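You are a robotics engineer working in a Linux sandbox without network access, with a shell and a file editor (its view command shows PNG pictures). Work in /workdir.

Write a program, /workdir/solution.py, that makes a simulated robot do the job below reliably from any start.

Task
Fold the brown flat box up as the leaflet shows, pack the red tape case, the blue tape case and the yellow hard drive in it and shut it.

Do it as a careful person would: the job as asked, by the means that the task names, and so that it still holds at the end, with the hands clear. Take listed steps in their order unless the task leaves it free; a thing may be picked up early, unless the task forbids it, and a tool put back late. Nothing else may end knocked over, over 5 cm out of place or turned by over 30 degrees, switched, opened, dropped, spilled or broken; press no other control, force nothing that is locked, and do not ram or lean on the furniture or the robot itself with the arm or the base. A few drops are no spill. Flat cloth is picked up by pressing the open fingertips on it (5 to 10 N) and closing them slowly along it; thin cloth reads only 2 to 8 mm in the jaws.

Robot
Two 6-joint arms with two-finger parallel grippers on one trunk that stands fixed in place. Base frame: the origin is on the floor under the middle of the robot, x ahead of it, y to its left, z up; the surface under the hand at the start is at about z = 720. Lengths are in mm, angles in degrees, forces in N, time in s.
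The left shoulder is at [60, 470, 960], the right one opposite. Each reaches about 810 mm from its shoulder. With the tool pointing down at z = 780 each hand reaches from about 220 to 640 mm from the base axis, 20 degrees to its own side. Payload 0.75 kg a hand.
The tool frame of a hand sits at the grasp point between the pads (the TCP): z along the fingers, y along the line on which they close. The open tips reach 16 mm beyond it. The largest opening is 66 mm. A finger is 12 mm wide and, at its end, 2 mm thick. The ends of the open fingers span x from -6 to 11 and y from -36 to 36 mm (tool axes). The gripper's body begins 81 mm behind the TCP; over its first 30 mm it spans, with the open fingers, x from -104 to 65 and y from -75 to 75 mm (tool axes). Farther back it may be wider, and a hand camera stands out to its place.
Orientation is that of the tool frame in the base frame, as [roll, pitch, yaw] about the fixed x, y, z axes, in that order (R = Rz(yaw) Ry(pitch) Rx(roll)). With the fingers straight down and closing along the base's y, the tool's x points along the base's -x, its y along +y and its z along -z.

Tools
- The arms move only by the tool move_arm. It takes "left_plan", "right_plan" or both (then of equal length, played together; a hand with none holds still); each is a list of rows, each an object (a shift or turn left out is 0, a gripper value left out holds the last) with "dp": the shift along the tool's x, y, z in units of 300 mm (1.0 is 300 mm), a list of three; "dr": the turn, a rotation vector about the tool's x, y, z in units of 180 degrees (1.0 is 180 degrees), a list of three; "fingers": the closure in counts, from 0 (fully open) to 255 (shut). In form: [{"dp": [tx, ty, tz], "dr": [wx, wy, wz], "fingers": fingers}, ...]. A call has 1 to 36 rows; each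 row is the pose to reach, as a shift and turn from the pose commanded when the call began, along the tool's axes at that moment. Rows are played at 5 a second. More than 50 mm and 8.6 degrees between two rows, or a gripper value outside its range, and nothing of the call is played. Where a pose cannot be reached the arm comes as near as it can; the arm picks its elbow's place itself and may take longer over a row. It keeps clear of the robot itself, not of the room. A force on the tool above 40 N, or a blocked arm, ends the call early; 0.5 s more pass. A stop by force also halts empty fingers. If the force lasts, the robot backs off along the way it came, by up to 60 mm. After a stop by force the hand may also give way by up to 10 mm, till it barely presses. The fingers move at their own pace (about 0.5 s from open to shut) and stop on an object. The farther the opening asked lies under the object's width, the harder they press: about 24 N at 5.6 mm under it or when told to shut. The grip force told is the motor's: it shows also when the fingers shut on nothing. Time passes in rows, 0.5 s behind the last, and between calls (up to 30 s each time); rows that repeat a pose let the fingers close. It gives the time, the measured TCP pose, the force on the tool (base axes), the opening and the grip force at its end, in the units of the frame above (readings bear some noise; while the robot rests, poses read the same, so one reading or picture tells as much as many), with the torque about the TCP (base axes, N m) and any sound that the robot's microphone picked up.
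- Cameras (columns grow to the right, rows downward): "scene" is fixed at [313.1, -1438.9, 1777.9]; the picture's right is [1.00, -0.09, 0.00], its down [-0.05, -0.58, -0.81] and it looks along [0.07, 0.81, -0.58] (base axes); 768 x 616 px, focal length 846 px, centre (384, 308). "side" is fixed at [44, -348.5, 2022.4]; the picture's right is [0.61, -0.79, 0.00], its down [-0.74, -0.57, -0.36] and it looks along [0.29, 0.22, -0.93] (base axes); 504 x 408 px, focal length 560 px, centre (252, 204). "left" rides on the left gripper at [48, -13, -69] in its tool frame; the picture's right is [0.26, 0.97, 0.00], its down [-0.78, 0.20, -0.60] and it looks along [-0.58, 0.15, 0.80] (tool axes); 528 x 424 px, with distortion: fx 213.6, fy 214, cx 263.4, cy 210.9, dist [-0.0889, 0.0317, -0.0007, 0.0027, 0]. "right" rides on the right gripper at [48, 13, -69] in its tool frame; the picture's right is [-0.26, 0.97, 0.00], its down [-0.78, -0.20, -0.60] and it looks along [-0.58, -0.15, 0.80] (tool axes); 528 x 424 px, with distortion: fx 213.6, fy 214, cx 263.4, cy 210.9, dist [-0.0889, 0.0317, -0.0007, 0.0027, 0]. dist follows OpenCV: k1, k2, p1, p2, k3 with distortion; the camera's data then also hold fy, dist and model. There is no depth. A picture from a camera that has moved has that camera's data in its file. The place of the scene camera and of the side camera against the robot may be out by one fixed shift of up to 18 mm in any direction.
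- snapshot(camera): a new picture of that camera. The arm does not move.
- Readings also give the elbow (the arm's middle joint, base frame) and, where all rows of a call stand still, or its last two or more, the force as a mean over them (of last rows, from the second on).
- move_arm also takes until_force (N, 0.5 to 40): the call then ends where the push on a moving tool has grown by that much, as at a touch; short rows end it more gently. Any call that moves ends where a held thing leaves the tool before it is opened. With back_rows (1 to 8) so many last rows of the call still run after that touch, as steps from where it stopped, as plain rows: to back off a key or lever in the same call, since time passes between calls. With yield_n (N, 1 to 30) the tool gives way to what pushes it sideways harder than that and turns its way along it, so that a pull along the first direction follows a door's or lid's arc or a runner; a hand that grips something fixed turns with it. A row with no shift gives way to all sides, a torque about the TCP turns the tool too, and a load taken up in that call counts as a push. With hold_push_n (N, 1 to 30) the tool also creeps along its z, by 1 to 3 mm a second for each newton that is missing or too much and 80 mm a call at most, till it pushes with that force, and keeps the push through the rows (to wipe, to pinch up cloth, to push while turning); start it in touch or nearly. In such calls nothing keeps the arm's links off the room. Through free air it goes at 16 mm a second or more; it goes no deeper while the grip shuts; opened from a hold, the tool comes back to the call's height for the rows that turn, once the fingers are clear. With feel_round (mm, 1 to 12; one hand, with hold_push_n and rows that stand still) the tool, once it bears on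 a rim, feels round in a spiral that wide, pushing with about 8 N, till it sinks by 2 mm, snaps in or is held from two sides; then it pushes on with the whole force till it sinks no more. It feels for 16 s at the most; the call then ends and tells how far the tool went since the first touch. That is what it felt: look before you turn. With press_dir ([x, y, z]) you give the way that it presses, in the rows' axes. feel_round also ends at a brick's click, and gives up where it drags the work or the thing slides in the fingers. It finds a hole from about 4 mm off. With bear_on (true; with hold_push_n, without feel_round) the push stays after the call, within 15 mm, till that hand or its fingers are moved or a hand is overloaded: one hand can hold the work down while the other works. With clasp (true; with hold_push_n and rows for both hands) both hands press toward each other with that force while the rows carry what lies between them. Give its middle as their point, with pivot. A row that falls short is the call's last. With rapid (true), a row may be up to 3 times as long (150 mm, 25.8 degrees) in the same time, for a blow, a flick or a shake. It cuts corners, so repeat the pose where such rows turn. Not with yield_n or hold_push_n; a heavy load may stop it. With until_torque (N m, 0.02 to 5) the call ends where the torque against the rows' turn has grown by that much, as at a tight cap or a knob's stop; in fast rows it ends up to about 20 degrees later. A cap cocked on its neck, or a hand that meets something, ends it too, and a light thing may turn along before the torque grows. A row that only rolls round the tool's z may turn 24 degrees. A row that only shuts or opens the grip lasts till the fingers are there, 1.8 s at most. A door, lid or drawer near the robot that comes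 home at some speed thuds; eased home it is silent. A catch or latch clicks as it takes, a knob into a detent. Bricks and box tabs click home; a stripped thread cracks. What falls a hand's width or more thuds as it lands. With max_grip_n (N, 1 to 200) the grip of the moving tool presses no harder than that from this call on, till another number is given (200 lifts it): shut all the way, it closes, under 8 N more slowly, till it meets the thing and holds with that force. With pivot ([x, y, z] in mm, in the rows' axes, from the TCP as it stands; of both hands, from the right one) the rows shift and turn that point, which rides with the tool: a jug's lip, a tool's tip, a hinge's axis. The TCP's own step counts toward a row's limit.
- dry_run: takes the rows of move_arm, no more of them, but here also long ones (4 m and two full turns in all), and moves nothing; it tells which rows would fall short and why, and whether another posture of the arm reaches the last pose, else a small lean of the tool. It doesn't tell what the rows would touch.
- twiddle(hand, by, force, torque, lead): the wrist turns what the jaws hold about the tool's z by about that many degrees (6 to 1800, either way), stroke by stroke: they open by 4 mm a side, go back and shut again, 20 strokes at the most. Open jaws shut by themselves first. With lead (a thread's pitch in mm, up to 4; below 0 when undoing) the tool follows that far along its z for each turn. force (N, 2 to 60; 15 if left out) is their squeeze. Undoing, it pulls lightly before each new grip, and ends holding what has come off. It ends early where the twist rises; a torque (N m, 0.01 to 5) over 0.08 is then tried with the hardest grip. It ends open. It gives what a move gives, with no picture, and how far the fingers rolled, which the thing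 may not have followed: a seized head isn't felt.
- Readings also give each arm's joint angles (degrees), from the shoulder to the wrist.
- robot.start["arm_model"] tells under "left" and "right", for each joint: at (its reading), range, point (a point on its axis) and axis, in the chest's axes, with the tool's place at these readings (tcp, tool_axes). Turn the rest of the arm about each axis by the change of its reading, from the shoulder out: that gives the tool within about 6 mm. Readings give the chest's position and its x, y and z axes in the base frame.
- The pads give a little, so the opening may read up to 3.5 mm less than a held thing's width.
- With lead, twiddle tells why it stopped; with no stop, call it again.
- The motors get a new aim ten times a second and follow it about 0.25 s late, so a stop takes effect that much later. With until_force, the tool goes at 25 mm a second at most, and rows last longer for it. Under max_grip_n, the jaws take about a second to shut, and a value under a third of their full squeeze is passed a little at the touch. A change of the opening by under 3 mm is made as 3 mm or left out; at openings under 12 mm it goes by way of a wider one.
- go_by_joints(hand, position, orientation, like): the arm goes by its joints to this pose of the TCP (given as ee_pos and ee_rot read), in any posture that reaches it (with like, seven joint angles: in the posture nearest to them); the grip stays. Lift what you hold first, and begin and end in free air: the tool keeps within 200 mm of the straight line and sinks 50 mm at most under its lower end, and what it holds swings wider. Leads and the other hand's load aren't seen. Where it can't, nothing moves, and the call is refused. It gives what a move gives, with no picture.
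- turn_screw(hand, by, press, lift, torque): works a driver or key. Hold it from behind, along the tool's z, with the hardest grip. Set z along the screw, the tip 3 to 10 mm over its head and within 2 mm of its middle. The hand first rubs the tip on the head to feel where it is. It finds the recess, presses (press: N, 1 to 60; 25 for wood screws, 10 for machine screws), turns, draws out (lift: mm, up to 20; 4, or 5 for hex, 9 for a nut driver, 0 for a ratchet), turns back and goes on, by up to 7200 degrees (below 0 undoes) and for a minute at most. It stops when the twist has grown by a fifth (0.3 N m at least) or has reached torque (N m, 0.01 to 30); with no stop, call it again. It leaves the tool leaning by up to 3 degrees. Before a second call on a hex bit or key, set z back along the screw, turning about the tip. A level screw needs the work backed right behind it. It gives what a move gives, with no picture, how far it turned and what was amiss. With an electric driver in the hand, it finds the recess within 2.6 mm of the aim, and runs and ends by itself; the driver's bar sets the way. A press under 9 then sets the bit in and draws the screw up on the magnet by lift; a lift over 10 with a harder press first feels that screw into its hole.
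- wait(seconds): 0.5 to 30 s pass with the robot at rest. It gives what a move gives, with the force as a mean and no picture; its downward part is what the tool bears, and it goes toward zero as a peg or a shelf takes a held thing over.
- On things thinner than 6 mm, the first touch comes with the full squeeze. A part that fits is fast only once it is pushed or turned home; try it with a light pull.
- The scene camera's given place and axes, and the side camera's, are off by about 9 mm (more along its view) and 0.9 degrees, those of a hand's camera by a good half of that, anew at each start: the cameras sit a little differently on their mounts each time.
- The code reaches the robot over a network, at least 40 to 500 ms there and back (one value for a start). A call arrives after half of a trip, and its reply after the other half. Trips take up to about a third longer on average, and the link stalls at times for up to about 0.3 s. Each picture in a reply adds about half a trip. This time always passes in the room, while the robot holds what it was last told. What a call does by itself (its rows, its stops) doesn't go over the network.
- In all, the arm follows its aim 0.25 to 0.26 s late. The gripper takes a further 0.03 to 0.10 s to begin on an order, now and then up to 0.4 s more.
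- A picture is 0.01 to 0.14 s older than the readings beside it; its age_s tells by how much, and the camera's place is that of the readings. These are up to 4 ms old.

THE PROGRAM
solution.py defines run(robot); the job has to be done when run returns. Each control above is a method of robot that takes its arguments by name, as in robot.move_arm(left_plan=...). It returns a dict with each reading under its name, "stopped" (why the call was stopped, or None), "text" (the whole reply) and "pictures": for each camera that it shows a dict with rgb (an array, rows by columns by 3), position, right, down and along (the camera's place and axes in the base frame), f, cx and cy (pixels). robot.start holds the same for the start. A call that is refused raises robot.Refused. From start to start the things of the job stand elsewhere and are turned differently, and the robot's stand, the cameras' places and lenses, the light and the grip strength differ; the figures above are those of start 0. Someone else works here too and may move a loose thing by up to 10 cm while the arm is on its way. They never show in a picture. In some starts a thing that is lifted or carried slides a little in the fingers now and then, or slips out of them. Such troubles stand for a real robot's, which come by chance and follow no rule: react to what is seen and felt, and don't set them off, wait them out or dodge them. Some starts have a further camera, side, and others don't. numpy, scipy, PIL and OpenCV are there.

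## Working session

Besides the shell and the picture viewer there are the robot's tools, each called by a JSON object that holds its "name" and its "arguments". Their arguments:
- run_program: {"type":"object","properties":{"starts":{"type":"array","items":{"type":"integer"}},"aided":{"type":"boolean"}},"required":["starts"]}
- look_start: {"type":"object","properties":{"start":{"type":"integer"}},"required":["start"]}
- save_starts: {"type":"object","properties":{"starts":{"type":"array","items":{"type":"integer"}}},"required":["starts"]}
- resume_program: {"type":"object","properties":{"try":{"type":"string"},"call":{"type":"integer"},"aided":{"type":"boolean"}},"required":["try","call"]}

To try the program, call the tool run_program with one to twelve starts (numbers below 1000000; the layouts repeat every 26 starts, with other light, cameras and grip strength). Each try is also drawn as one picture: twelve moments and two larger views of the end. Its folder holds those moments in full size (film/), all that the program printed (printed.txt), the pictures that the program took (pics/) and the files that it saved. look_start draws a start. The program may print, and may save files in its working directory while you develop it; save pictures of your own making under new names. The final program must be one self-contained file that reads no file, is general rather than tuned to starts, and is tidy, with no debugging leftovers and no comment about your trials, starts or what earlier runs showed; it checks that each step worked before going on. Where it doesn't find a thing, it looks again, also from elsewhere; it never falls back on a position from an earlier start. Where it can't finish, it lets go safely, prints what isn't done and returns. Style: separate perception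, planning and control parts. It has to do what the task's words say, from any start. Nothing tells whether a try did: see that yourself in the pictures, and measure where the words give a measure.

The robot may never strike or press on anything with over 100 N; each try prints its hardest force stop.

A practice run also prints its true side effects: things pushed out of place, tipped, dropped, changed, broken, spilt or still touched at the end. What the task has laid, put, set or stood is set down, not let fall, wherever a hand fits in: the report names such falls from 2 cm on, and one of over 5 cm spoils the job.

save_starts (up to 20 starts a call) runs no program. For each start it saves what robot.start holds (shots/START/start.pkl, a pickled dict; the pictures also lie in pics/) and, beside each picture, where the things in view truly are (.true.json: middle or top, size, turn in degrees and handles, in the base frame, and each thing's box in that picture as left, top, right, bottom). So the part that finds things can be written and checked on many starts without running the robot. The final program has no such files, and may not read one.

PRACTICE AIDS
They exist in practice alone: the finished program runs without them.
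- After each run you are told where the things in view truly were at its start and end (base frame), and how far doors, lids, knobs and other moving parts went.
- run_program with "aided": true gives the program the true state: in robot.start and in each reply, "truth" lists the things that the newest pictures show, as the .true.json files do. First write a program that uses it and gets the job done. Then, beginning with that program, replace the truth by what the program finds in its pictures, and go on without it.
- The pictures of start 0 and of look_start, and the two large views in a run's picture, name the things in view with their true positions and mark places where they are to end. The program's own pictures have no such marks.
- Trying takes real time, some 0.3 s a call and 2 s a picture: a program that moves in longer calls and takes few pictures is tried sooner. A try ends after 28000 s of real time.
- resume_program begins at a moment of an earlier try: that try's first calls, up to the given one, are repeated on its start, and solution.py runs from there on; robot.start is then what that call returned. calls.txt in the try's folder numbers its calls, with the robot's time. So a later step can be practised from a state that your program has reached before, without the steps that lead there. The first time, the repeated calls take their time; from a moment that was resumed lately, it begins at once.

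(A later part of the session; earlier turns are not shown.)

```bash
cd /workdir; cat src/55_choice.py src/60_control.py
```

```text
# ======================================================================================================
# Planning: choosing among motions, finding a place for the box, routes through the air
# ======================================================================================================

COMFORT = 15.0      # more room than this is no better
PARK = {side: pose([300, -400 * MIRROR[side], 1000], DOWN) for side in SIDES}


class Choice(NamedTuple):
    plan: Plan
    room: float         # the least margin to any limit; below zero the plan cannot be used
    score: float
    joints: list
    shape: ArmShape


def joint_way(side, poses):
    """The joint angles along some tool poses, without a jump of the wrist; None if one is out of reach."""
    way = []
    for T in poses:
        q = joints_for(side, T, way[-1] if way else None)
        if q is None:
            return None
        if not way and abs(q[3]) > 100:
            q = wrap(q * [1, 1, 1, 1, -1, 1] + [0, 0, 0, 180, 0, 180])
        way.append(q)
    return np.array(way)


def joint_room(way):
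    """The margin to the joints' ends, to a stretched elbow and to a straight wrist."""
    ends = min((way - JOINT_RANGE[:, 0]).min(), (JOINT_RANGE[:, 1] - way).min())
    wrist = (way[:, 4] * np.sign(way[0, 4])).min()
    return min(2 * (ends - 6), way[:, 2].min() - 34, wrist - 12)


def air_room(shape, scene, but=None):
    """The margin of an arm to the robot's stand and to the things beside the box."""
    return min([shape.distance_to_block(STAND) - 15] + [shape.distance_to_block(b) - 6 for b in scene.obstacles(but)])


def rate(plan, scene, frame, but=None):
    way = joint_way(plan.side, [frame @ key.pose for key in plan.keys])
    room = -50.0 if way is None else joint_room(way)
    if room < 0:
        return Choice(plan, room, room - 100, None, None)
    shape = ArmShape.joined([ArmShape.at(plan.side, q, key.gap) for q, key in zip(way, plan.keys)])
    room = min(room, air_room(shape, scene, but), 4 * (shape.palm[:, 2].min() - TABLE - 3.5))
    if plan.avoid and room >= 0:
        blocks = scene.panel_blocks()
        room = min(room, 3 * (min(blocks[name].distance(shape.hand).min() for name in plan.avoid) - 6))
    return Choice(plan, room, min(room, COMFORT) - plan.cost - 100 * (room < 0), way, shape)


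def ranked(plans, scene, frame=None, but=None, keep=1):
    """The best few of some plans, whose keys are in this frame (else in the box's)."""
    frame, best = scene.box if frame is None else frame, []
    for plan in sorted(plans, key=lambda plan: plan.cost):
        if len(best) == keep and best[-1].score >= COMFORT - plan.cost:
            break
        best = sorted(best + [rate(plan, scene, frame, but)], key=lambda choice: -choice.score)[:keep]
    return best


def beside(choice, other):
    """The same choice, rated also by its margin to the other arm's shape."""
    room = min(choice.room, choice.shape.distance_to_arm(other) - 18)
    return choice._replace(room=room, score=min(room, COMFORT) - choice.plan.cost - 100 * (room < 0))


class Step(NamedTuple):
    """The plans for the working hand and, if one is needed, for the hand that holds the box meanwhile."""
    work: list
    hold: list = ()

    def choose(self, scene):
        """The best work and hold, and the room they leave; the hold is None in a step for one hand."""
        if not self.hold:
            work = ranked(self.work, scene)[0]
            return work, None, work.room
        pairs, of = [], lambda plans, side: [plan for plan in plans if plan.side == side]
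        for side in SIDES:
            works, holds = of(self.work, side), of(self.hold, OTHER[side])
            if works and holds:
                works = ranked(works, scene, keep=12)
                pairs += itertools.product(works, ranked(holds, scene, keep=24 if works[0].room >= 0 else 1))
        best = None
        for work, hold in sorted(pairs, key=lambda pair: -pair[0].score - pair[1].score):
            if best and best[0].score + best[1].score >= work.score + hold.score:
                break
            if min(work.room, hold.room) >= 0:
                work = beside(work, hold.shape)
            if not best or work.score + hold.score > best[0].score + best[1].score:
                best = work, hold
        return *best, min(best[0].room, best[1].room)


def box_room(scene, place):
    """The margin of the box, were it at this place, to the table's edge and to the things round it."""
    poses = panel_poses(scene.angles)
    rim = [apply(poses[name], np.column_stack([points, np.zeros(len(points))]))
           for name, panel in PANELS.items()
           for points in [np.linspace(panel.outline, np.roll(panel.outline, -1, 0), 5).reshape(-1, 2)]]
    points = apply(lying(place), np.vstack(rim))
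    return min([points[:, 0].min() - 195] + [block.distance(points).min() for block in scene.obstacles()])


def places_for_box(scene, turns):
    """Places to which the box can be slid in a straight line, the nearest first, each with its cost."""
    here = place_of(scene.box)
    needed = min(box_room(scene, here) - 2, 14.0)
    shifts = grid(range(-180, 121, 20), range(-140, 261, 20), turns)
    costs = np.linalg.norm(shifts * [1, 1, 2.5], axis=1) / 25
    for i in np.argsort(costs)[1:]:
        place = here + shifts[i]
        if 320 < place[0] < 520 and abs(wrap(place[2] - 180)) < 40 and all(
                box_room(scene, here + shifts[i] * t) > needed for t in (1, 0.66, 0.33)):
            yield place, costs[i]


def route(side, start, goal, gap, scene, other, but=None):
    """Joint angles to pass on the way from start to goal, keeping clear of all things; the last is the goal."""
    panels = list(scene.panel_blocks().values())

    def room_at(q):
        shape = ArmShape.at(side, q, gap)
        return min(air_room(shape, scene, but), shape.distance_to_arm(other) - 15, shape.hand[:, 2].min() - TABLE - 12,
                   min(block.distance(shape.hand).min() for block in panels) - 8)

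    def room_along(way):
        legs = [np.linspace(a, b, int(np.abs((b - a) / [3, 3, 3, 8, 8, 12]).max()) + 3)[1:-1]
                for a, b in zip([start] + way, way)]
        return min(room_at(q) for q in [*np.vstack(legs), *way[:-1]])

    def lifted(q, height):
        over = joints_for(side, raised(tool_pose(side, q), height), q)
        return q - [0, height / 8, 0, 0, 0, 0] if over is None or joint_room(over[None]) < -5 else over

    ways = [[goal]]
    for height in (60, 140):
        ways += [[lifted(start, height), goal], [lifted(goal, height), goal],
                 [lifted(start, height), lifted(goal, height), goal]]
    ways.append([lifted(start, 100), joints_for(side, PARK[side]), lifted(goal, 100), goal])
    enough, rated = min(room_at(start), room_at(goal), 10.0) - 3, []
    for way in ways:
        rated.append((room_along(way), way))
        if rated[-1][0] >= enough:
            return way
    room, way = max(rated, key=lambda pair: pair[0])
    if room < min(enough, -5):
        raise Mishap(f"no free way for the {side} hand")
    return way


def better_place(scene, steps, handle, turns):
    """A place for the box with more room for these steps, within reach of the hand that slides it; or None."""
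    def room_at(box, needed):
        there, least = replace(scene, box=box), COMFORT
        for step in steps:
            least = min(least, step.choose(there)[2])
            if least <= needed:
                break
        return least

    best, best_score = None, room_at(scene.box, -np.inf)
    best_score += 2 if best_score >= 0 else -30
    for place, cost in places_for_box(scene, turns):
        if COMFORT - 3 - cost <= best_score:
            break
        if rate(handle, replace(scene, box=lying(place)), lying(place)).room >= 0:
            room = min(room_at(lying(place), max(best_score + cost, 0)), COMFORT - 3)
            if room > 0 and room - cost > best_score:
                best, best_score = place, room - cost
    return best
# ======================================================================================================
# Control
# ======================================================================================================

STIFFNESS = np.array([5.5, 3.4, 3.9, 1.6, 2.0, 1.0])    # N m for a degree


def droop(side, q, load=np.zeros(6)):
    """How far each joint rests beyond its command, and how far friction holds it back, in degrees.

    Pressing down takes weight off the shoulder, and friction with it.
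    """
    reach = np.linalg.norm((chain(side, q)[1] - SHOULDER[side])[:2])
    relief = np.clip(1 - load[1] / 7.5, 0.5, 1)
    return (np.array([0, 0.175 + 0.0026 * reach, 0.41, 0, 0, 0]),
            np.array([0.18, (0.025 + 0.0026 * reach) * relief, 0.46, 0.26, 0.33, 0.25]))


def read_pose(reply, side):
    R = Rotation.from_euler("xyz", reply[side + "_ee_rot"], degrees=True).as_matrix()
    return pose(reply[side + "_ee_pos"], R)


def read_joints(reply, side):
    """The six joint angles, refined by the tool's pose, which is read more finely."""
    q = np.delete(np.array(reply[side + "_joint angles"], float), 2)
    fine = joints_for(side, read_pose(reply, side), q)
    return fine if fine is not None and np.abs(fine - q).max() < 0.6 else q


class Row(NamedTuple):
    """What one hand is told for a fifth of a second."""
    command: np.ndarray
    gap: float

    def seen_from(self, start):
        step = inv(start) @ self.command
        return {"dp": list(step[:3, 3] / 300), "dr": list(rotvec(step[:3, :3]) / 180),
                "fingers": int(round(np.clip(255 * (1 - self.gap / OPEN), 0, 255)))}


def playable(rows, last):
    """The rows of one call, with long ones divided, and how many of the given rows are done before each."""
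    plan, done = [], [0]
    for index, row in enumerate(rows):
        count = 1 + int(max(max(np.divide(apart(last[side], row[side].command), (48, 8.3))) for side in row))
        plan += [{side: Row(blend(last[side], command, i / count), gap) for side, (command, gap) in row.items()}
                 for i in range(1, count + 1)]
        done += [index] * (count - 1) + [index + 1]
        last = {side: row[side].command for side in row}
    return plan[:36], done


class Arm:
    """One arm's readings, and the commands that make its soft joints reach a key."""

    def __init__(self, side, start):
        self.side = side
        self.offset = np.zeros(6)       # true joint angles less read ones
        self.read(start)
        self.wanted_gap = OPEN
        self.give_up()

    def read(self, reply):
        self.q = read_joints(reply, self.side)
        self.force = np.array(reply[self.side + "_contact_force"])
        self.gap = reply[self.side + "_finger_gap"]

    def give_up(self):
        """Takes the arm as it stands for the aim, as the robot does after a stop."""
        self.aim, self.command = self.q.copy(), tool_pose(self.side, self.q)
        self.sense, self.load, self.push, self.at = np.zeros(6), np.zeros(6), NO_PUSH, 0.0

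    @property
    def joints(self):
        return self.q + self.offset

    @property
    def pose(self):
        return tool_pose(self.side, self.joints)

    @property
    def key(self):
        return Key(tool_pose(self.side, self.aim + self.offset), self.wanted_gap, self.push, self.at)

    @property
    def shape(self):
        return ArmShape.at(self.side, self.joints, self.gap)

    @property
    def miss(self):
        """How far the fingertips stand from where they should."""
        return apply(self.pose, TIP) - apply(self.key.pose, TIP)

    def row_for(self, key, fingers):
        q = joints_for(self.side, key.pose, self.aim + self.offset)
        if q is None or (q < JOINT_RANGE[:, 0] + 2).any() or (q > JOINT_RANGE[:, 1] - 2).any():
            raise Mishap(f"a pose is out of the {self.side} hand's reach")
        torque = jacobian(self.side, q, TIP + [0, key.at, 0]).T @ key.push * np.degrees(1e-3)
        self.push, self.at, self.wanted_gap = key.push, key.at, key.gap if fingers else self.wanted_gap
        return Row(tool_pose(self.side, self.command_for_joints(q, torque / STIFFNESS)), self.wanted_gap)

    def command_for_joints(self, q, load):
        q = q - self.offset
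        self.sense = np.clip(self.sense + (q + load - self.aim - self.load) / 0.15, -1, 1)
        self.aim, self.load = q, load
        sag, friction = droop(self.side, q, load)
        return q + load - sag + friction * self.sense

    def corrected_command(self):
        """The command that takes out what is left of each joint's error."""
        error = np.where(np.abs(self.aim - self.q) < 0.08, 0.0, self.aim - self.q)
        sag, friction = droop(self.side, self.aim, self.load)
        onward = joints_for(self.side, self.command, self.q) + error
        back = self.aim + self.load - sag + 0.8 * friction * np.sign(error)
        command = np.where(error * self.sense < 0, back, onward)
        self.sense = np.where(error != 0, np.sign(error), self.sense)
        return command


class Rig:
    """The robot's calls: keys in, rows out. A call that is stopped or refused raises Mishap."""

    def __init__(self, robot):
        self.robot = robot
        self.arms = {side: Arm(side, robot.start) for side in SIDES}
        self.heard = ""

    def call(self, name, **arguments):
        try:
            reply = getattr(self.robot, name)(**arguments)
        except self.robot.Refused as refusal:
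            raise Mishap(f"{name} was refused: {refusal}") from None
        if "left_ee_pos" in reply:
            for arm in self.arms.values():
                arm.read(reply)
        self.heard += " ".join(line for line in reply["text"].lower().splitlines() if line.startswith("heard"))
        return reply

    def picture(self, camera):
        return self.call("snapshot", camera=camera)["pictures"][camera]

    def jump(self, side, q):
        """Goes by the joints, through free air."""
        arm = self.arms[side]
        command = arm.command_for_joints(q, np.zeros(6))
        T, arm.push = tool_pose(side, command), NO_PUSH
        try:
            reply = self.call("go_by_joints", hand=side, position=list(T[:3, 3]), like=list(np.insert(command, 2, 0)),
                              orientation=list(Rotation.from_matrix(T[:3, :3]).as_euler("xyz", degrees=True)))
            if reply["stopped"]:
                raise Mishap(f"the {side} arm was stopped: {reply['stopped']}")
        except Mishap:
            arm.give_up()
            raise
        arm.command = T

    def follow(self, side, keys, **options):
        self.follow_both({side: keys}, **options)

    def follow_both(self, ways, step=12.0, turn=7.0, dwell=0, fingers=True, **options):
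        """Moves the hands in time through their keys (in the base frame), by about 'step' mm and 'turn' degrees a row."""
        rows = []
        for keys in zip(*ways.values()):
            legs = [(self.arms[side], self.arms[side].key, key) for side, key in zip(ways, keys)]
            size = max(max(*np.divide(apart(last.pose, key.pose), (step, turn)), np.linalg.norm(key.push - last.push) / 7)
                       for _, last, key in legs)
            count = int(np.ceil(max(size, 1) - 0.05))
            for t in np.arange(1, count + 1) / count:
                rows.append({arm.side: arm.row_for(last.toward(key, t), fingers) for arm, last, key in legs})
        self.play(rows + rows[-1:] * dwell, **options)

    def grip(self, side, gap, force=200, rows=3):
        arm = self.arms[side]
        arm.wanted_gap = gap
        self.play([{side: Row(arm.command, gap)}] * rows, max_grip_n=force)

    def settle(self, side, within=1.5):
        arm = self.arms[side]
        for _ in range(3):
            if np.linalg.norm(arm.miss) > within:
                self.play([{side: Row(tool_pose(side, arm.corrected_command()), arm.wanted_gap)}])

    def play(self, rows, carrying=False, **options):
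        """Plays rows, each a Row for every hand that moves. Card that slides out of the jaws is no reason to stop."""
        arms, slips = [self.arms[side] for side in rows[0]], 0
        while rows:
            plan, done = playable(rows, {arm.side: arm.command for arm in arms})
            plans = {arm.side + "_plan": [row[arm.side].seen_from(arm.command) for row in plan] for arm in arms}
            try:
                reply = self.call("move_arm", **plans, **options)
                stop = reply["stopped"] or "out of reach" * ("out of reach" in reply["text"])
                if stop and (carrying or slips > 3 or "left the tool" not in stop):
                    raise Mishap(f"a move ended early: {stop}")
            except Mishap:
                for arm in arms:
                    arm.give_up()
                raise
            for arm in arms:
                arm.command = read_pose(reply, arm.side) if stop else plan[-1][arm.side].command
            stopped_in = re.search(r"row (\d+)", stop)
            rows = rows[done[int(stopped_in[1]) - 1 if stopped_in else len(plan)]:]
            slips += bool(stop)
```

```bash
cd /workdir; cat src/70_hands.py src/80_fold.py
```

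```text
class Hands:
    """The moves that all steps share: going to the work, landing, holding the box down and sliding it."""

    def __init__(self, rig, eyes, scene):
        self.rig, self.eyes, self.scene = rig, eyes, scene
        self.arms = rig.arms
        self.hold = None        # the plan of the hand that holds the box down

    def on_box(self, keys):
        return [key.moved(self.scene.box) for key in keys]

    def travel(self, side, q, but=None):
        arm = self.arms[side]
        if np.abs(q - arm.aim - arm.offset).max() > 1.5:
            for stop in route(side, arm.joints, q, arm.gap, self.scene, self.arms[OTHER[side]].shape, but):
                self.rig.jump(side, stop)

    def park(self, side):
        self.travel(side, joints_for(side, PARK[side]))

    def clear_of(self, choice):
        """Parks the other hand if it is idle and in the way of a plan."""
        other = OTHER[choice.plan.side]
        if not (self.hold and self.hold.side == other) and choice.shape.distance_to_arm(self.arms[other].shape) < 60:
            self.park(other)

    def go_to(self, choice, but=None):
        """Takes a hand to where its plan hovers."""
        self.clear_of(choice)
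        self.travel(choice.plan.side, choice.joints[0], but)

    def land(self, side, key, press=0.0, within=1.5):
        """Comes down on a key from where the hand hovers."""
        if abs(key.gap - self.arms[side].wanted_gap) > 6:
            self.rig.grip(side, key.gap, rows=2)
        self.rig.follow(side, [key.above(HOVER), key.above(8)], step=20, max_grip_n=200)
        self.rig.settle(side, within)
        self.rig.follow(side, [key.above(4), key] + [key.pressing(press)] * (press > 0), step=4)

    def rise(self, side, gap=None, height=HOVER):
        key = self.arms[side].key.above(0)
        free = key._replace(gap=key.gap if gap is None else gap)
        self.rig.follow(side, [key, key.above(3), free.above(6), free.above(12), free.above(height)], step=20, max_grip_n=200)

    def let_go(self):
        if self.hold:
            side, self.hold = self.hold.side, None
            self.rise(side, height=HOVER + 15)

    def recover(self):
        """After a mishap: opens the hands that are low, lifts them, and looks again."""
        self.hold = None
        for side, arm in self.arms.items():
            height = TABLE + 90 - apply(arm.pose, TIP)[2]
            if height > 0:
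                arm.give_up()
                self.rise(side, min(arm.gap + 14, OPEN) if arm.gap > 2 else 0.0, max(height, 15))
        self.eyes.look_at_box()

    def with_travel(self, plans):
        """The same plans, dearer by the way that each hand has to go."""
        def way(plan):
            distance, angle = apart(self.arms[plan.side].pose, self.scene.box @ plan.keys[0].pose)
            return min(distance / 150 + angle / 30, 3.0)
        return [plan._replace(cost=plan.cost + way(plan)) for plan in plans]

    def choose(self, step):
        """Chooses the plans of a step, keeping the present hold if it will do."""
        step = step._replace(work=self.with_travel(step.work))
        if any(plan is self.hold for plan in step.hold):
            work, hold, room = step._replace(hold=[self.hold]).choose(self.scene)
            if room > 3:
                return work, hold, room
        return step.choose(self.scene)

    def prepare(self, step):
        """Makes room for a step, sets the holding hand and brings the working one over its work. Gives its plan."""
        for _ in range(4):
            work, hold, room = self.choose(step)
            if room < 2 and self.make_room([step]):
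                continue
            if room < 0:
                raise Mishap("no hand can get at the work")
            planned = self.scene.box
            if not (hold and hold.plan is self.hold):
                self.let_go()
                if hold and not self.take_hold(hold, planned):
                    continue
            self.go_to(work)
            self.eyes.look_at_box()
            if self.still_at(planned):
                return work.plan
            self.let_go()
        raise Mishap("the box does not stay where it is seen")

    def still_at(self, planned):
        distance, angle = apart(planned, self.scene.box)
        return distance < 14 and angle < 4

    def take_hold(self, choice, planned):
        self.go_to(choice)
        self.eyes.look_at_box()
        if not self.still_at(planned):
            return False
        self.land(choice.plan.side, self.on_box(choice.plan.keys)[-1], press=choice.plan.style or 0, within=4)
        self.hold = choice.plan
        return True

    def make_room(self, steps):
        """Slides the box to the nearest place that leaves these steps enough room. Tells whether it moved."""
        grips = list(wall_grip_plans(self.scene))
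        handle = Step(grips or list(hold_plans([(0, 0), (60, 0)])))
        choice = self.choose(handle)[0]
        place = better_place(self.scene, steps, choice.plan, (0, -10, 10, -20, 20, -30, 30) if grips else (0,))
        if place is None or choice.room < 0:
            return False
        self.let_go()
        planned, side = self.scene.box, choice.plan.side
        self.go_to(choice)
        self.eyes.look_at_box()
        if self.still_at(planned):
            key = choice.plan.keys[-1]
            self.land(side, key.moved(self.scene.box), press=0 if grips else 13, within=3)
            if grips:
                self.rig.grip(side, 0)
            else:
                key = key.pressing(13)
            way = [key.moved(blend(self.scene.box, lying(place), t)) for t in np.linspace(0, 1, 5)[1:]]
            self.rig.follow(side, way, turn=4, fingers=False)
            self.scene.box = lying(place)
            self.rig.grip(side, key.gap, rows=2)
            self.rise(side)
            self.eyes.look_at_box()
        return True
# ======================================================================================================
# The job
# ======================================================================================================

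SQUEEZE, EDGE_PINCH = 8, 13
SETTING = 8.0       # seconds for which a crease is held bent, so that it springs back less


def spring_back(angle):
    """Where a crease comes to rest after it has been bent to this angle."""
    return max(0.62 * angle - 8, 0.0)


class Folder:
    """The folding steps of the leaflet."""

    def __init__(self, hands):
        self.hands, self.rig, self.eyes, self.scene = hands, hands.rig, hands.eyes, hands.scene
        self.angles = hands.scene.angles

    def until(self, done, attempt, what, tries):
        """Repeats an attempt until the pictures show that it is done."""
        for _ in range(tries):
            if done():
                return
            try:
                attempt()
            except Mishap as mishap:
                print(f"{what}: {mishap}")
                self.hands.recover()
        if not done():
            raise Stuck(f"could not {what}")

    # ---- sides, wings and the tuck flap

    def fold_flap(self, name, goal, end):
        def attempt():
            plan = self.hands.prepare(Step(list(flap_plans(name, self.scene.bend(name), end))))
            self.roll_flap(plan.side, plan.style, name, end)
            self.eyes.look_at_box(touched=[name])

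        self.until(lambda: self.scene.bend(name) >= goal, attempt, f"fold the {name} up", 9)

    def roll_flap(self, side, jaws, name, end):
        arm, length, rest = self.rig.arms[side], flap_length(name), max(self.scene.bend(name), 0.0)
        start = flap_start(jaws, length, rest)
        self.hands.land(side, start.moved(self.scene.box), press=12 if rest <= FLAT else 14)
        try:
            if rest <= FLAT:
                self.lift_flat_flap(side, jaws, length, rest)
            else:
                self.turn_raised_flap(side, flap_roll(jaws, length, rest, start.gap - 5, end))
        except Mishap as mishap:
            print(f"the {name}: {mishap}")
        arm.wanted_gap = arm.gap
        keys = flap_release(jaws, inv(self.scene.box) @ arm.pose, min(arm.gap, OPEN))
        self.rig.follow(side, self.hands.on_box(keys), max_grip_n=200)
        self.hands.rise(side)

    def lift_flat_flap(self, side, jaws, length, rest):
        arm = self.rig.arms[side]
        self.rig.grip(side, 0, force=EDGE_PINCH, rows=1)
        if arm.gap < length - 14:
            raise Mishap("the finger missed the edge")
        keys = self.hands.on_box(flap_roll(jaws, length, rest, arm.gap, 180).values())
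        out = (self.scene.box @ jaws.crease)[:3, 0]
        shift = pose(out * ((apply(arm.pose, TIP) - apply(keys[0].pose, TIP)) @ out))
        self.scene.box, keys = shift @ self.scene.box, [key.moved(shift) for key in keys]
        self.rig.follow(side, keys[:4], turn=5, fingers=False)
        self.rig.follow(side, keys[4:], turn=5, fingers=False, max_grip_n=SQUEEZE)

    def turn_raised_flap(self, side, roll):
        tight = lambda low, high, by: self.hands.on_box([key._replace(gap=key.gap - by) for angle, key in roll.items()
                                                         if low <= angle < high])
        self.rig.follow(side, tight(0, 113, 5), turn=5, max_grip_n=SQUEEZE)
        if max(roll) >= 113:
            self.rig.follow(side, tight(113, 180, 2.5), max_grip_n=200)
            self.rig.call("wait", seconds=SETTING)

    # ---- the ears

    def ear_step(self, name):
        return Step(list(ear_plans(name, self.angles[name])), HOLDS)

    def fold_ears(self):
        def attempt():
            plan = self.hands.prepare(self.ear_step(name))
            way = lambda *span: self.hands.on_box(ear_way(name, plan.style, np.linspace(*span)))
            keys = way(self.angles[name] - 8, EAR_END, 14)
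            self.rig.grip(plan.side, EAR_GAP, rows=1)
            self.rig.follow(plan.side, [keys[0].above(HOVER + 10), keys[0].above(15)], step=20)
            self.rig.follow(plan.side, keys, dwell=10)
            back = way(EAR_END, 62, 5)
            self.rig.follow(plan.side, back + [back[-1].above(HOVER + 10)], step=20)
            self.angles[name] = 78.0
            self.eyes.look_at_box(touched=[name])

        if any(self.angles[name] < 62 for name in EARS):
            self.hands.make_room([self.ear_step(name) for name in EARS])
        for name in sorted(EARS, key=lambda name: "front" in name):
            self.until(lambda: self.angles[name] >= 62, attempt, f"turn the {name} in", 4)
        self.hands.let_go()

    # ---- the front

    def front_locked(self):
        return self.angles["front"] > 80 and self.scene.bend("top") > 165

    def close_front(self):
        def attempt():
            self.fold_flap("top", 56, 122)
            steps = [Step(list(front_plans(max(self.angles["front"], 27))), REAR_HOLDS)]
            if self.angles["front"] < 16:
                steps.append(Step(list(front_lift_plans(self.scene.bend("top"))), REAR_HOLDS))
            if min(step.choose(self.scene)[2] for step in steps) < 5:
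                self.hands.make_room(steps)
            self.until(lambda: self.angles["front"] >= 16, self.lift_front, "lift the front wall", 3)
            rest = self.angles["front"]
            self.roll_front(self.hands.prepare(Step(list(front_plans(rest)), REAR_HOLDS)).style, rest)
            self.eyes.look_at_box(touched=["front", "top", "inner"])

        self.until(self.front_locked, attempt, "lock the front wall", 5)

    def lift_front(self):
        top = self.scene.bend("top")
        jaws = self.hands.prepare(Step(list(front_lift_plans(top)), REAR_HOLDS)).style
        keys = self.hands.on_box(front_lift(jaws, top))
        self.rig.grip("left", keys[0].gap, rows=1)
        self.rig.follow("left", [backed_off(keys[0], 60), keys[0]], step=15)
        self.rig.grip("left", 0)
        self.rig.follow("left", keys[1:] + keys[-1:] * 5 + [keys[4], backed_off(keys[3], 0)], step=8, fingers=False)
        self.rig.grip("left", 34, rows=2)
        self.rig.follow("left", [backed_off(keys[3], 50)], step=20, fingers=False)
        self.angles["front"] = 28.0
        self.eyes.look_at_box(touched=["front", "top"])

    def roll_front(self, jaws, rest):
        hands, rig, side = self.hands, self.rig, "left"
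        keys, squeeze = hands.on_box(front_raise(jaws, rest) + front_roll(jaws)), Squeeze.of(jaws)
        rig.grip(side, OPEN, rows=1)
        rig.follow(side, keys[:2], step=20)
        rig.settle(side, 2.0)
        rig.follow(side, keys[2:], step=8)
        rig.follow(side, hands.on_box(squeeze.down), step=4, dwell=2)
        rig.heard = ""
        rig.follow(side, hands.on_box(squeeze.shut), step=3, dwell=3)
        for _ in range(4):
            if rig.arms[side].gap > 13:
                rig.follow(side, hands.on_box(squeeze.rock), step=4, dwell=2)
        rig.follow(side, hands.on_box(squeeze.seat), step=4, dwell=2)
        rig.grip(side, 0, force=12)
        self.clicked = "click" in rig.heard
        self.angles.update(front=90.0, top=85.0, inner=95.0)
        rig.follow(side, [rig.arms[side].key.above(2)])
        rig.grip(side, 30, rows=2)
        hands.rise(side, 30)

    # ---- the back wall and the lid

    def square_back_ears(self):
        def attempt():
            plan = self.hands.prepare(Step(list(ear_squaring_plans(name, self.angles[name])), HOLDS))
            way = lambda *span: self.hands.on_box(ear_squaring(name, plan.style, np.linspace(*span)))
            end = next(ends)
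            keys = way(self.angles[name] - 16, end, 10)
            self.hands.land(plan.side, keys[0], within=2)
            self.rig.follow(plan.side, keys[1:])
            self.rig.settle(plan.side, 2)
            back = way(end, 76, 6)
            self.rig.follow(plan.side, back + [back[-1].above(HOVER)], step=20)
            self.angles[name] = 92.0
            self.eyes.look_at_box(touched=[name])

        for name in ("right back ear", "left back ear"):
            ends = iter(SQUARE_END + np.array([0, 7, 12]))
            self.until(lambda: self.angles[name] >= 87, attempt, f"square the {name}", 3)

    def raise_lid(self):
        def attempt():
            rest = self.angles["back"]
            plan = self.hands.prepare(Step(list(lid_lift_plans(rest)), HOLDS))
            side, end = plan.side, plan.style[3]
            way = lambda *span: self.hands.on_box(lid_lift(plan.style, np.linspace(*span)))
            first = way(rest, rest, 1)[0]._replace(push=NO_PUSH)
            self.rig.grip(side, first.gap, rows=1)
            self.rig.follow(side, [backed_off(first, HOVER), first], step=20)
            self.rig.grip(side, 0, force=16)
            self.rig.follow(side, way(rest, end, 12)[1:], step=20, fingers=False, dwell=10)
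            back = [key._replace(push=NO_PUSH) for key in way(end, spring_back(end), 5)]
            self.rig.follow(side, back, step=20, fingers=False)
            self.rig.grip(side, first.gap, rows=2)
            self.rig.follow(side, [backed_off(back[-1], 45)], step=20)
            self.angles["back"] = spring_back(end)
            self.eyes.look_at_box(touched=["back", "lid"])

        self.until(lambda: self.angles["back"] > 25, attempt, "raise the back wall", 3)
        self.hands.let_go()

    def lid_turn(self):
        return self.angles["back"] + self.angles["lid"]

    def lower_lid(self):
        hands, rig, rest = self.hands, self.rig, self.lid_turn()
        jaws = hands.prepare(Step(list(lid_sweep_plans(rest)), list(stop_plans(self.angles["tuck"])))).style
        way = lambda *span: hands.on_box(lid_sweep(jaws, np.linspace(*span)))
        keys, R, stop = way(rest - 22, 145, 16), hands.hold.keys[-1].pose[:3, :3], rig.arms["left"].key.above(0)
        rig.grip("right", 0, rows=1)
        rig.follow("right", [backed_off(keys[0], 110), keys[0].above(0), *keys[1:]], step=15)
        hands.hold = None
        rig.follow("left", [stop, stop.above(4), backed_off(stop.above(4), 70)], step=20)
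        rig.follow("right", way(145, AJAR + 3, 3))
        self.tuck_in(R, rig.arms["right"].key)
        self.angles.update(back=86.0, lid=80.0, tuck=95.0)
        self.eyes.look_at_box(touched=["back", "lid", "tuck"])

    def tuck_in(self, R, backstop):
        """The left hand bends the tuck flap in and down, against the right one. The box goes where that one yields."""
        rig, rest, box = self.rig, self.angles["tuck"], self.scene.box
        left, right, across, extra = rig.arms["left"], rig.arms["right"], box[:3, 1], 0.0

        def push(*moments):
            keys = [on_tuck(R, *moment).moved(pose(across * extra) @ box) for moment in moments]
            stops = [backstop._replace(push=-across * (key.push @ across) - 5 * UP) for key in keys]
            rig.follow_both({"left": keys, "right": stops}, step=5)

        clear = on_tuck(R, AJAR, rest - 30).moved(box)
        rig.follow("left", [backed_off(clear, 30), clear], step=20)
        push((AJAR, rest), (AJAR, (rest + TUCK_IN) / 2, 10), (AJAR, TUCK_IN, 12))
        for _ in range(3):
            short = (right.miss - left.miss) @ across - extra
            print("short", short)
            if short < 2.5:
                break
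            extra += short
            push((AJAR, TUCK_IN, 12))
        for _ in range(3):
            push((166, TUCK_IN, 12, 3), (172, TUCK_IN, 12, 7))
            if left.miss[2] < 9:
                break
            extra += 4
            push((AJAR, TUCK_IN, 12))
        rig.follow_both({side: [arm.key.above(0), backed_off(arm.key, 45)] for side, arm in rig.arms.items()})

    def press_lid(self):
        plan = self.hands.prepare(Step(list(lid_press_plans())))
        key = self.hands.on_box(plan.keys)[-1]
        self.rig.grip(plan.side, 0, rows=1)
        self.rig.follow(plan.side, [key.above(HOVER + 25), key.above(35)], step=20)
        self.rig.follow(plan.side, [key.above(20).pressing(6), key.pressing(14)], step=5)
        self.rig.call("wait", seconds=20)
        self.hands.rise(plan.side)
        self.angles.update(back=88.0, lid=91.0, tuck=88.0)
        self.eyes.look_at_box(touched=["back", "lid", "tuck"])


HOLDS = list(hold_plans([(0, 0), (0, -45), (0, 45), (45, 0), (-45, 0)]))
REAR_HOLDS = list(hold_plans([(0, 30), (0, 48), (40, 40), (-40, 40)], ["right"]))
```

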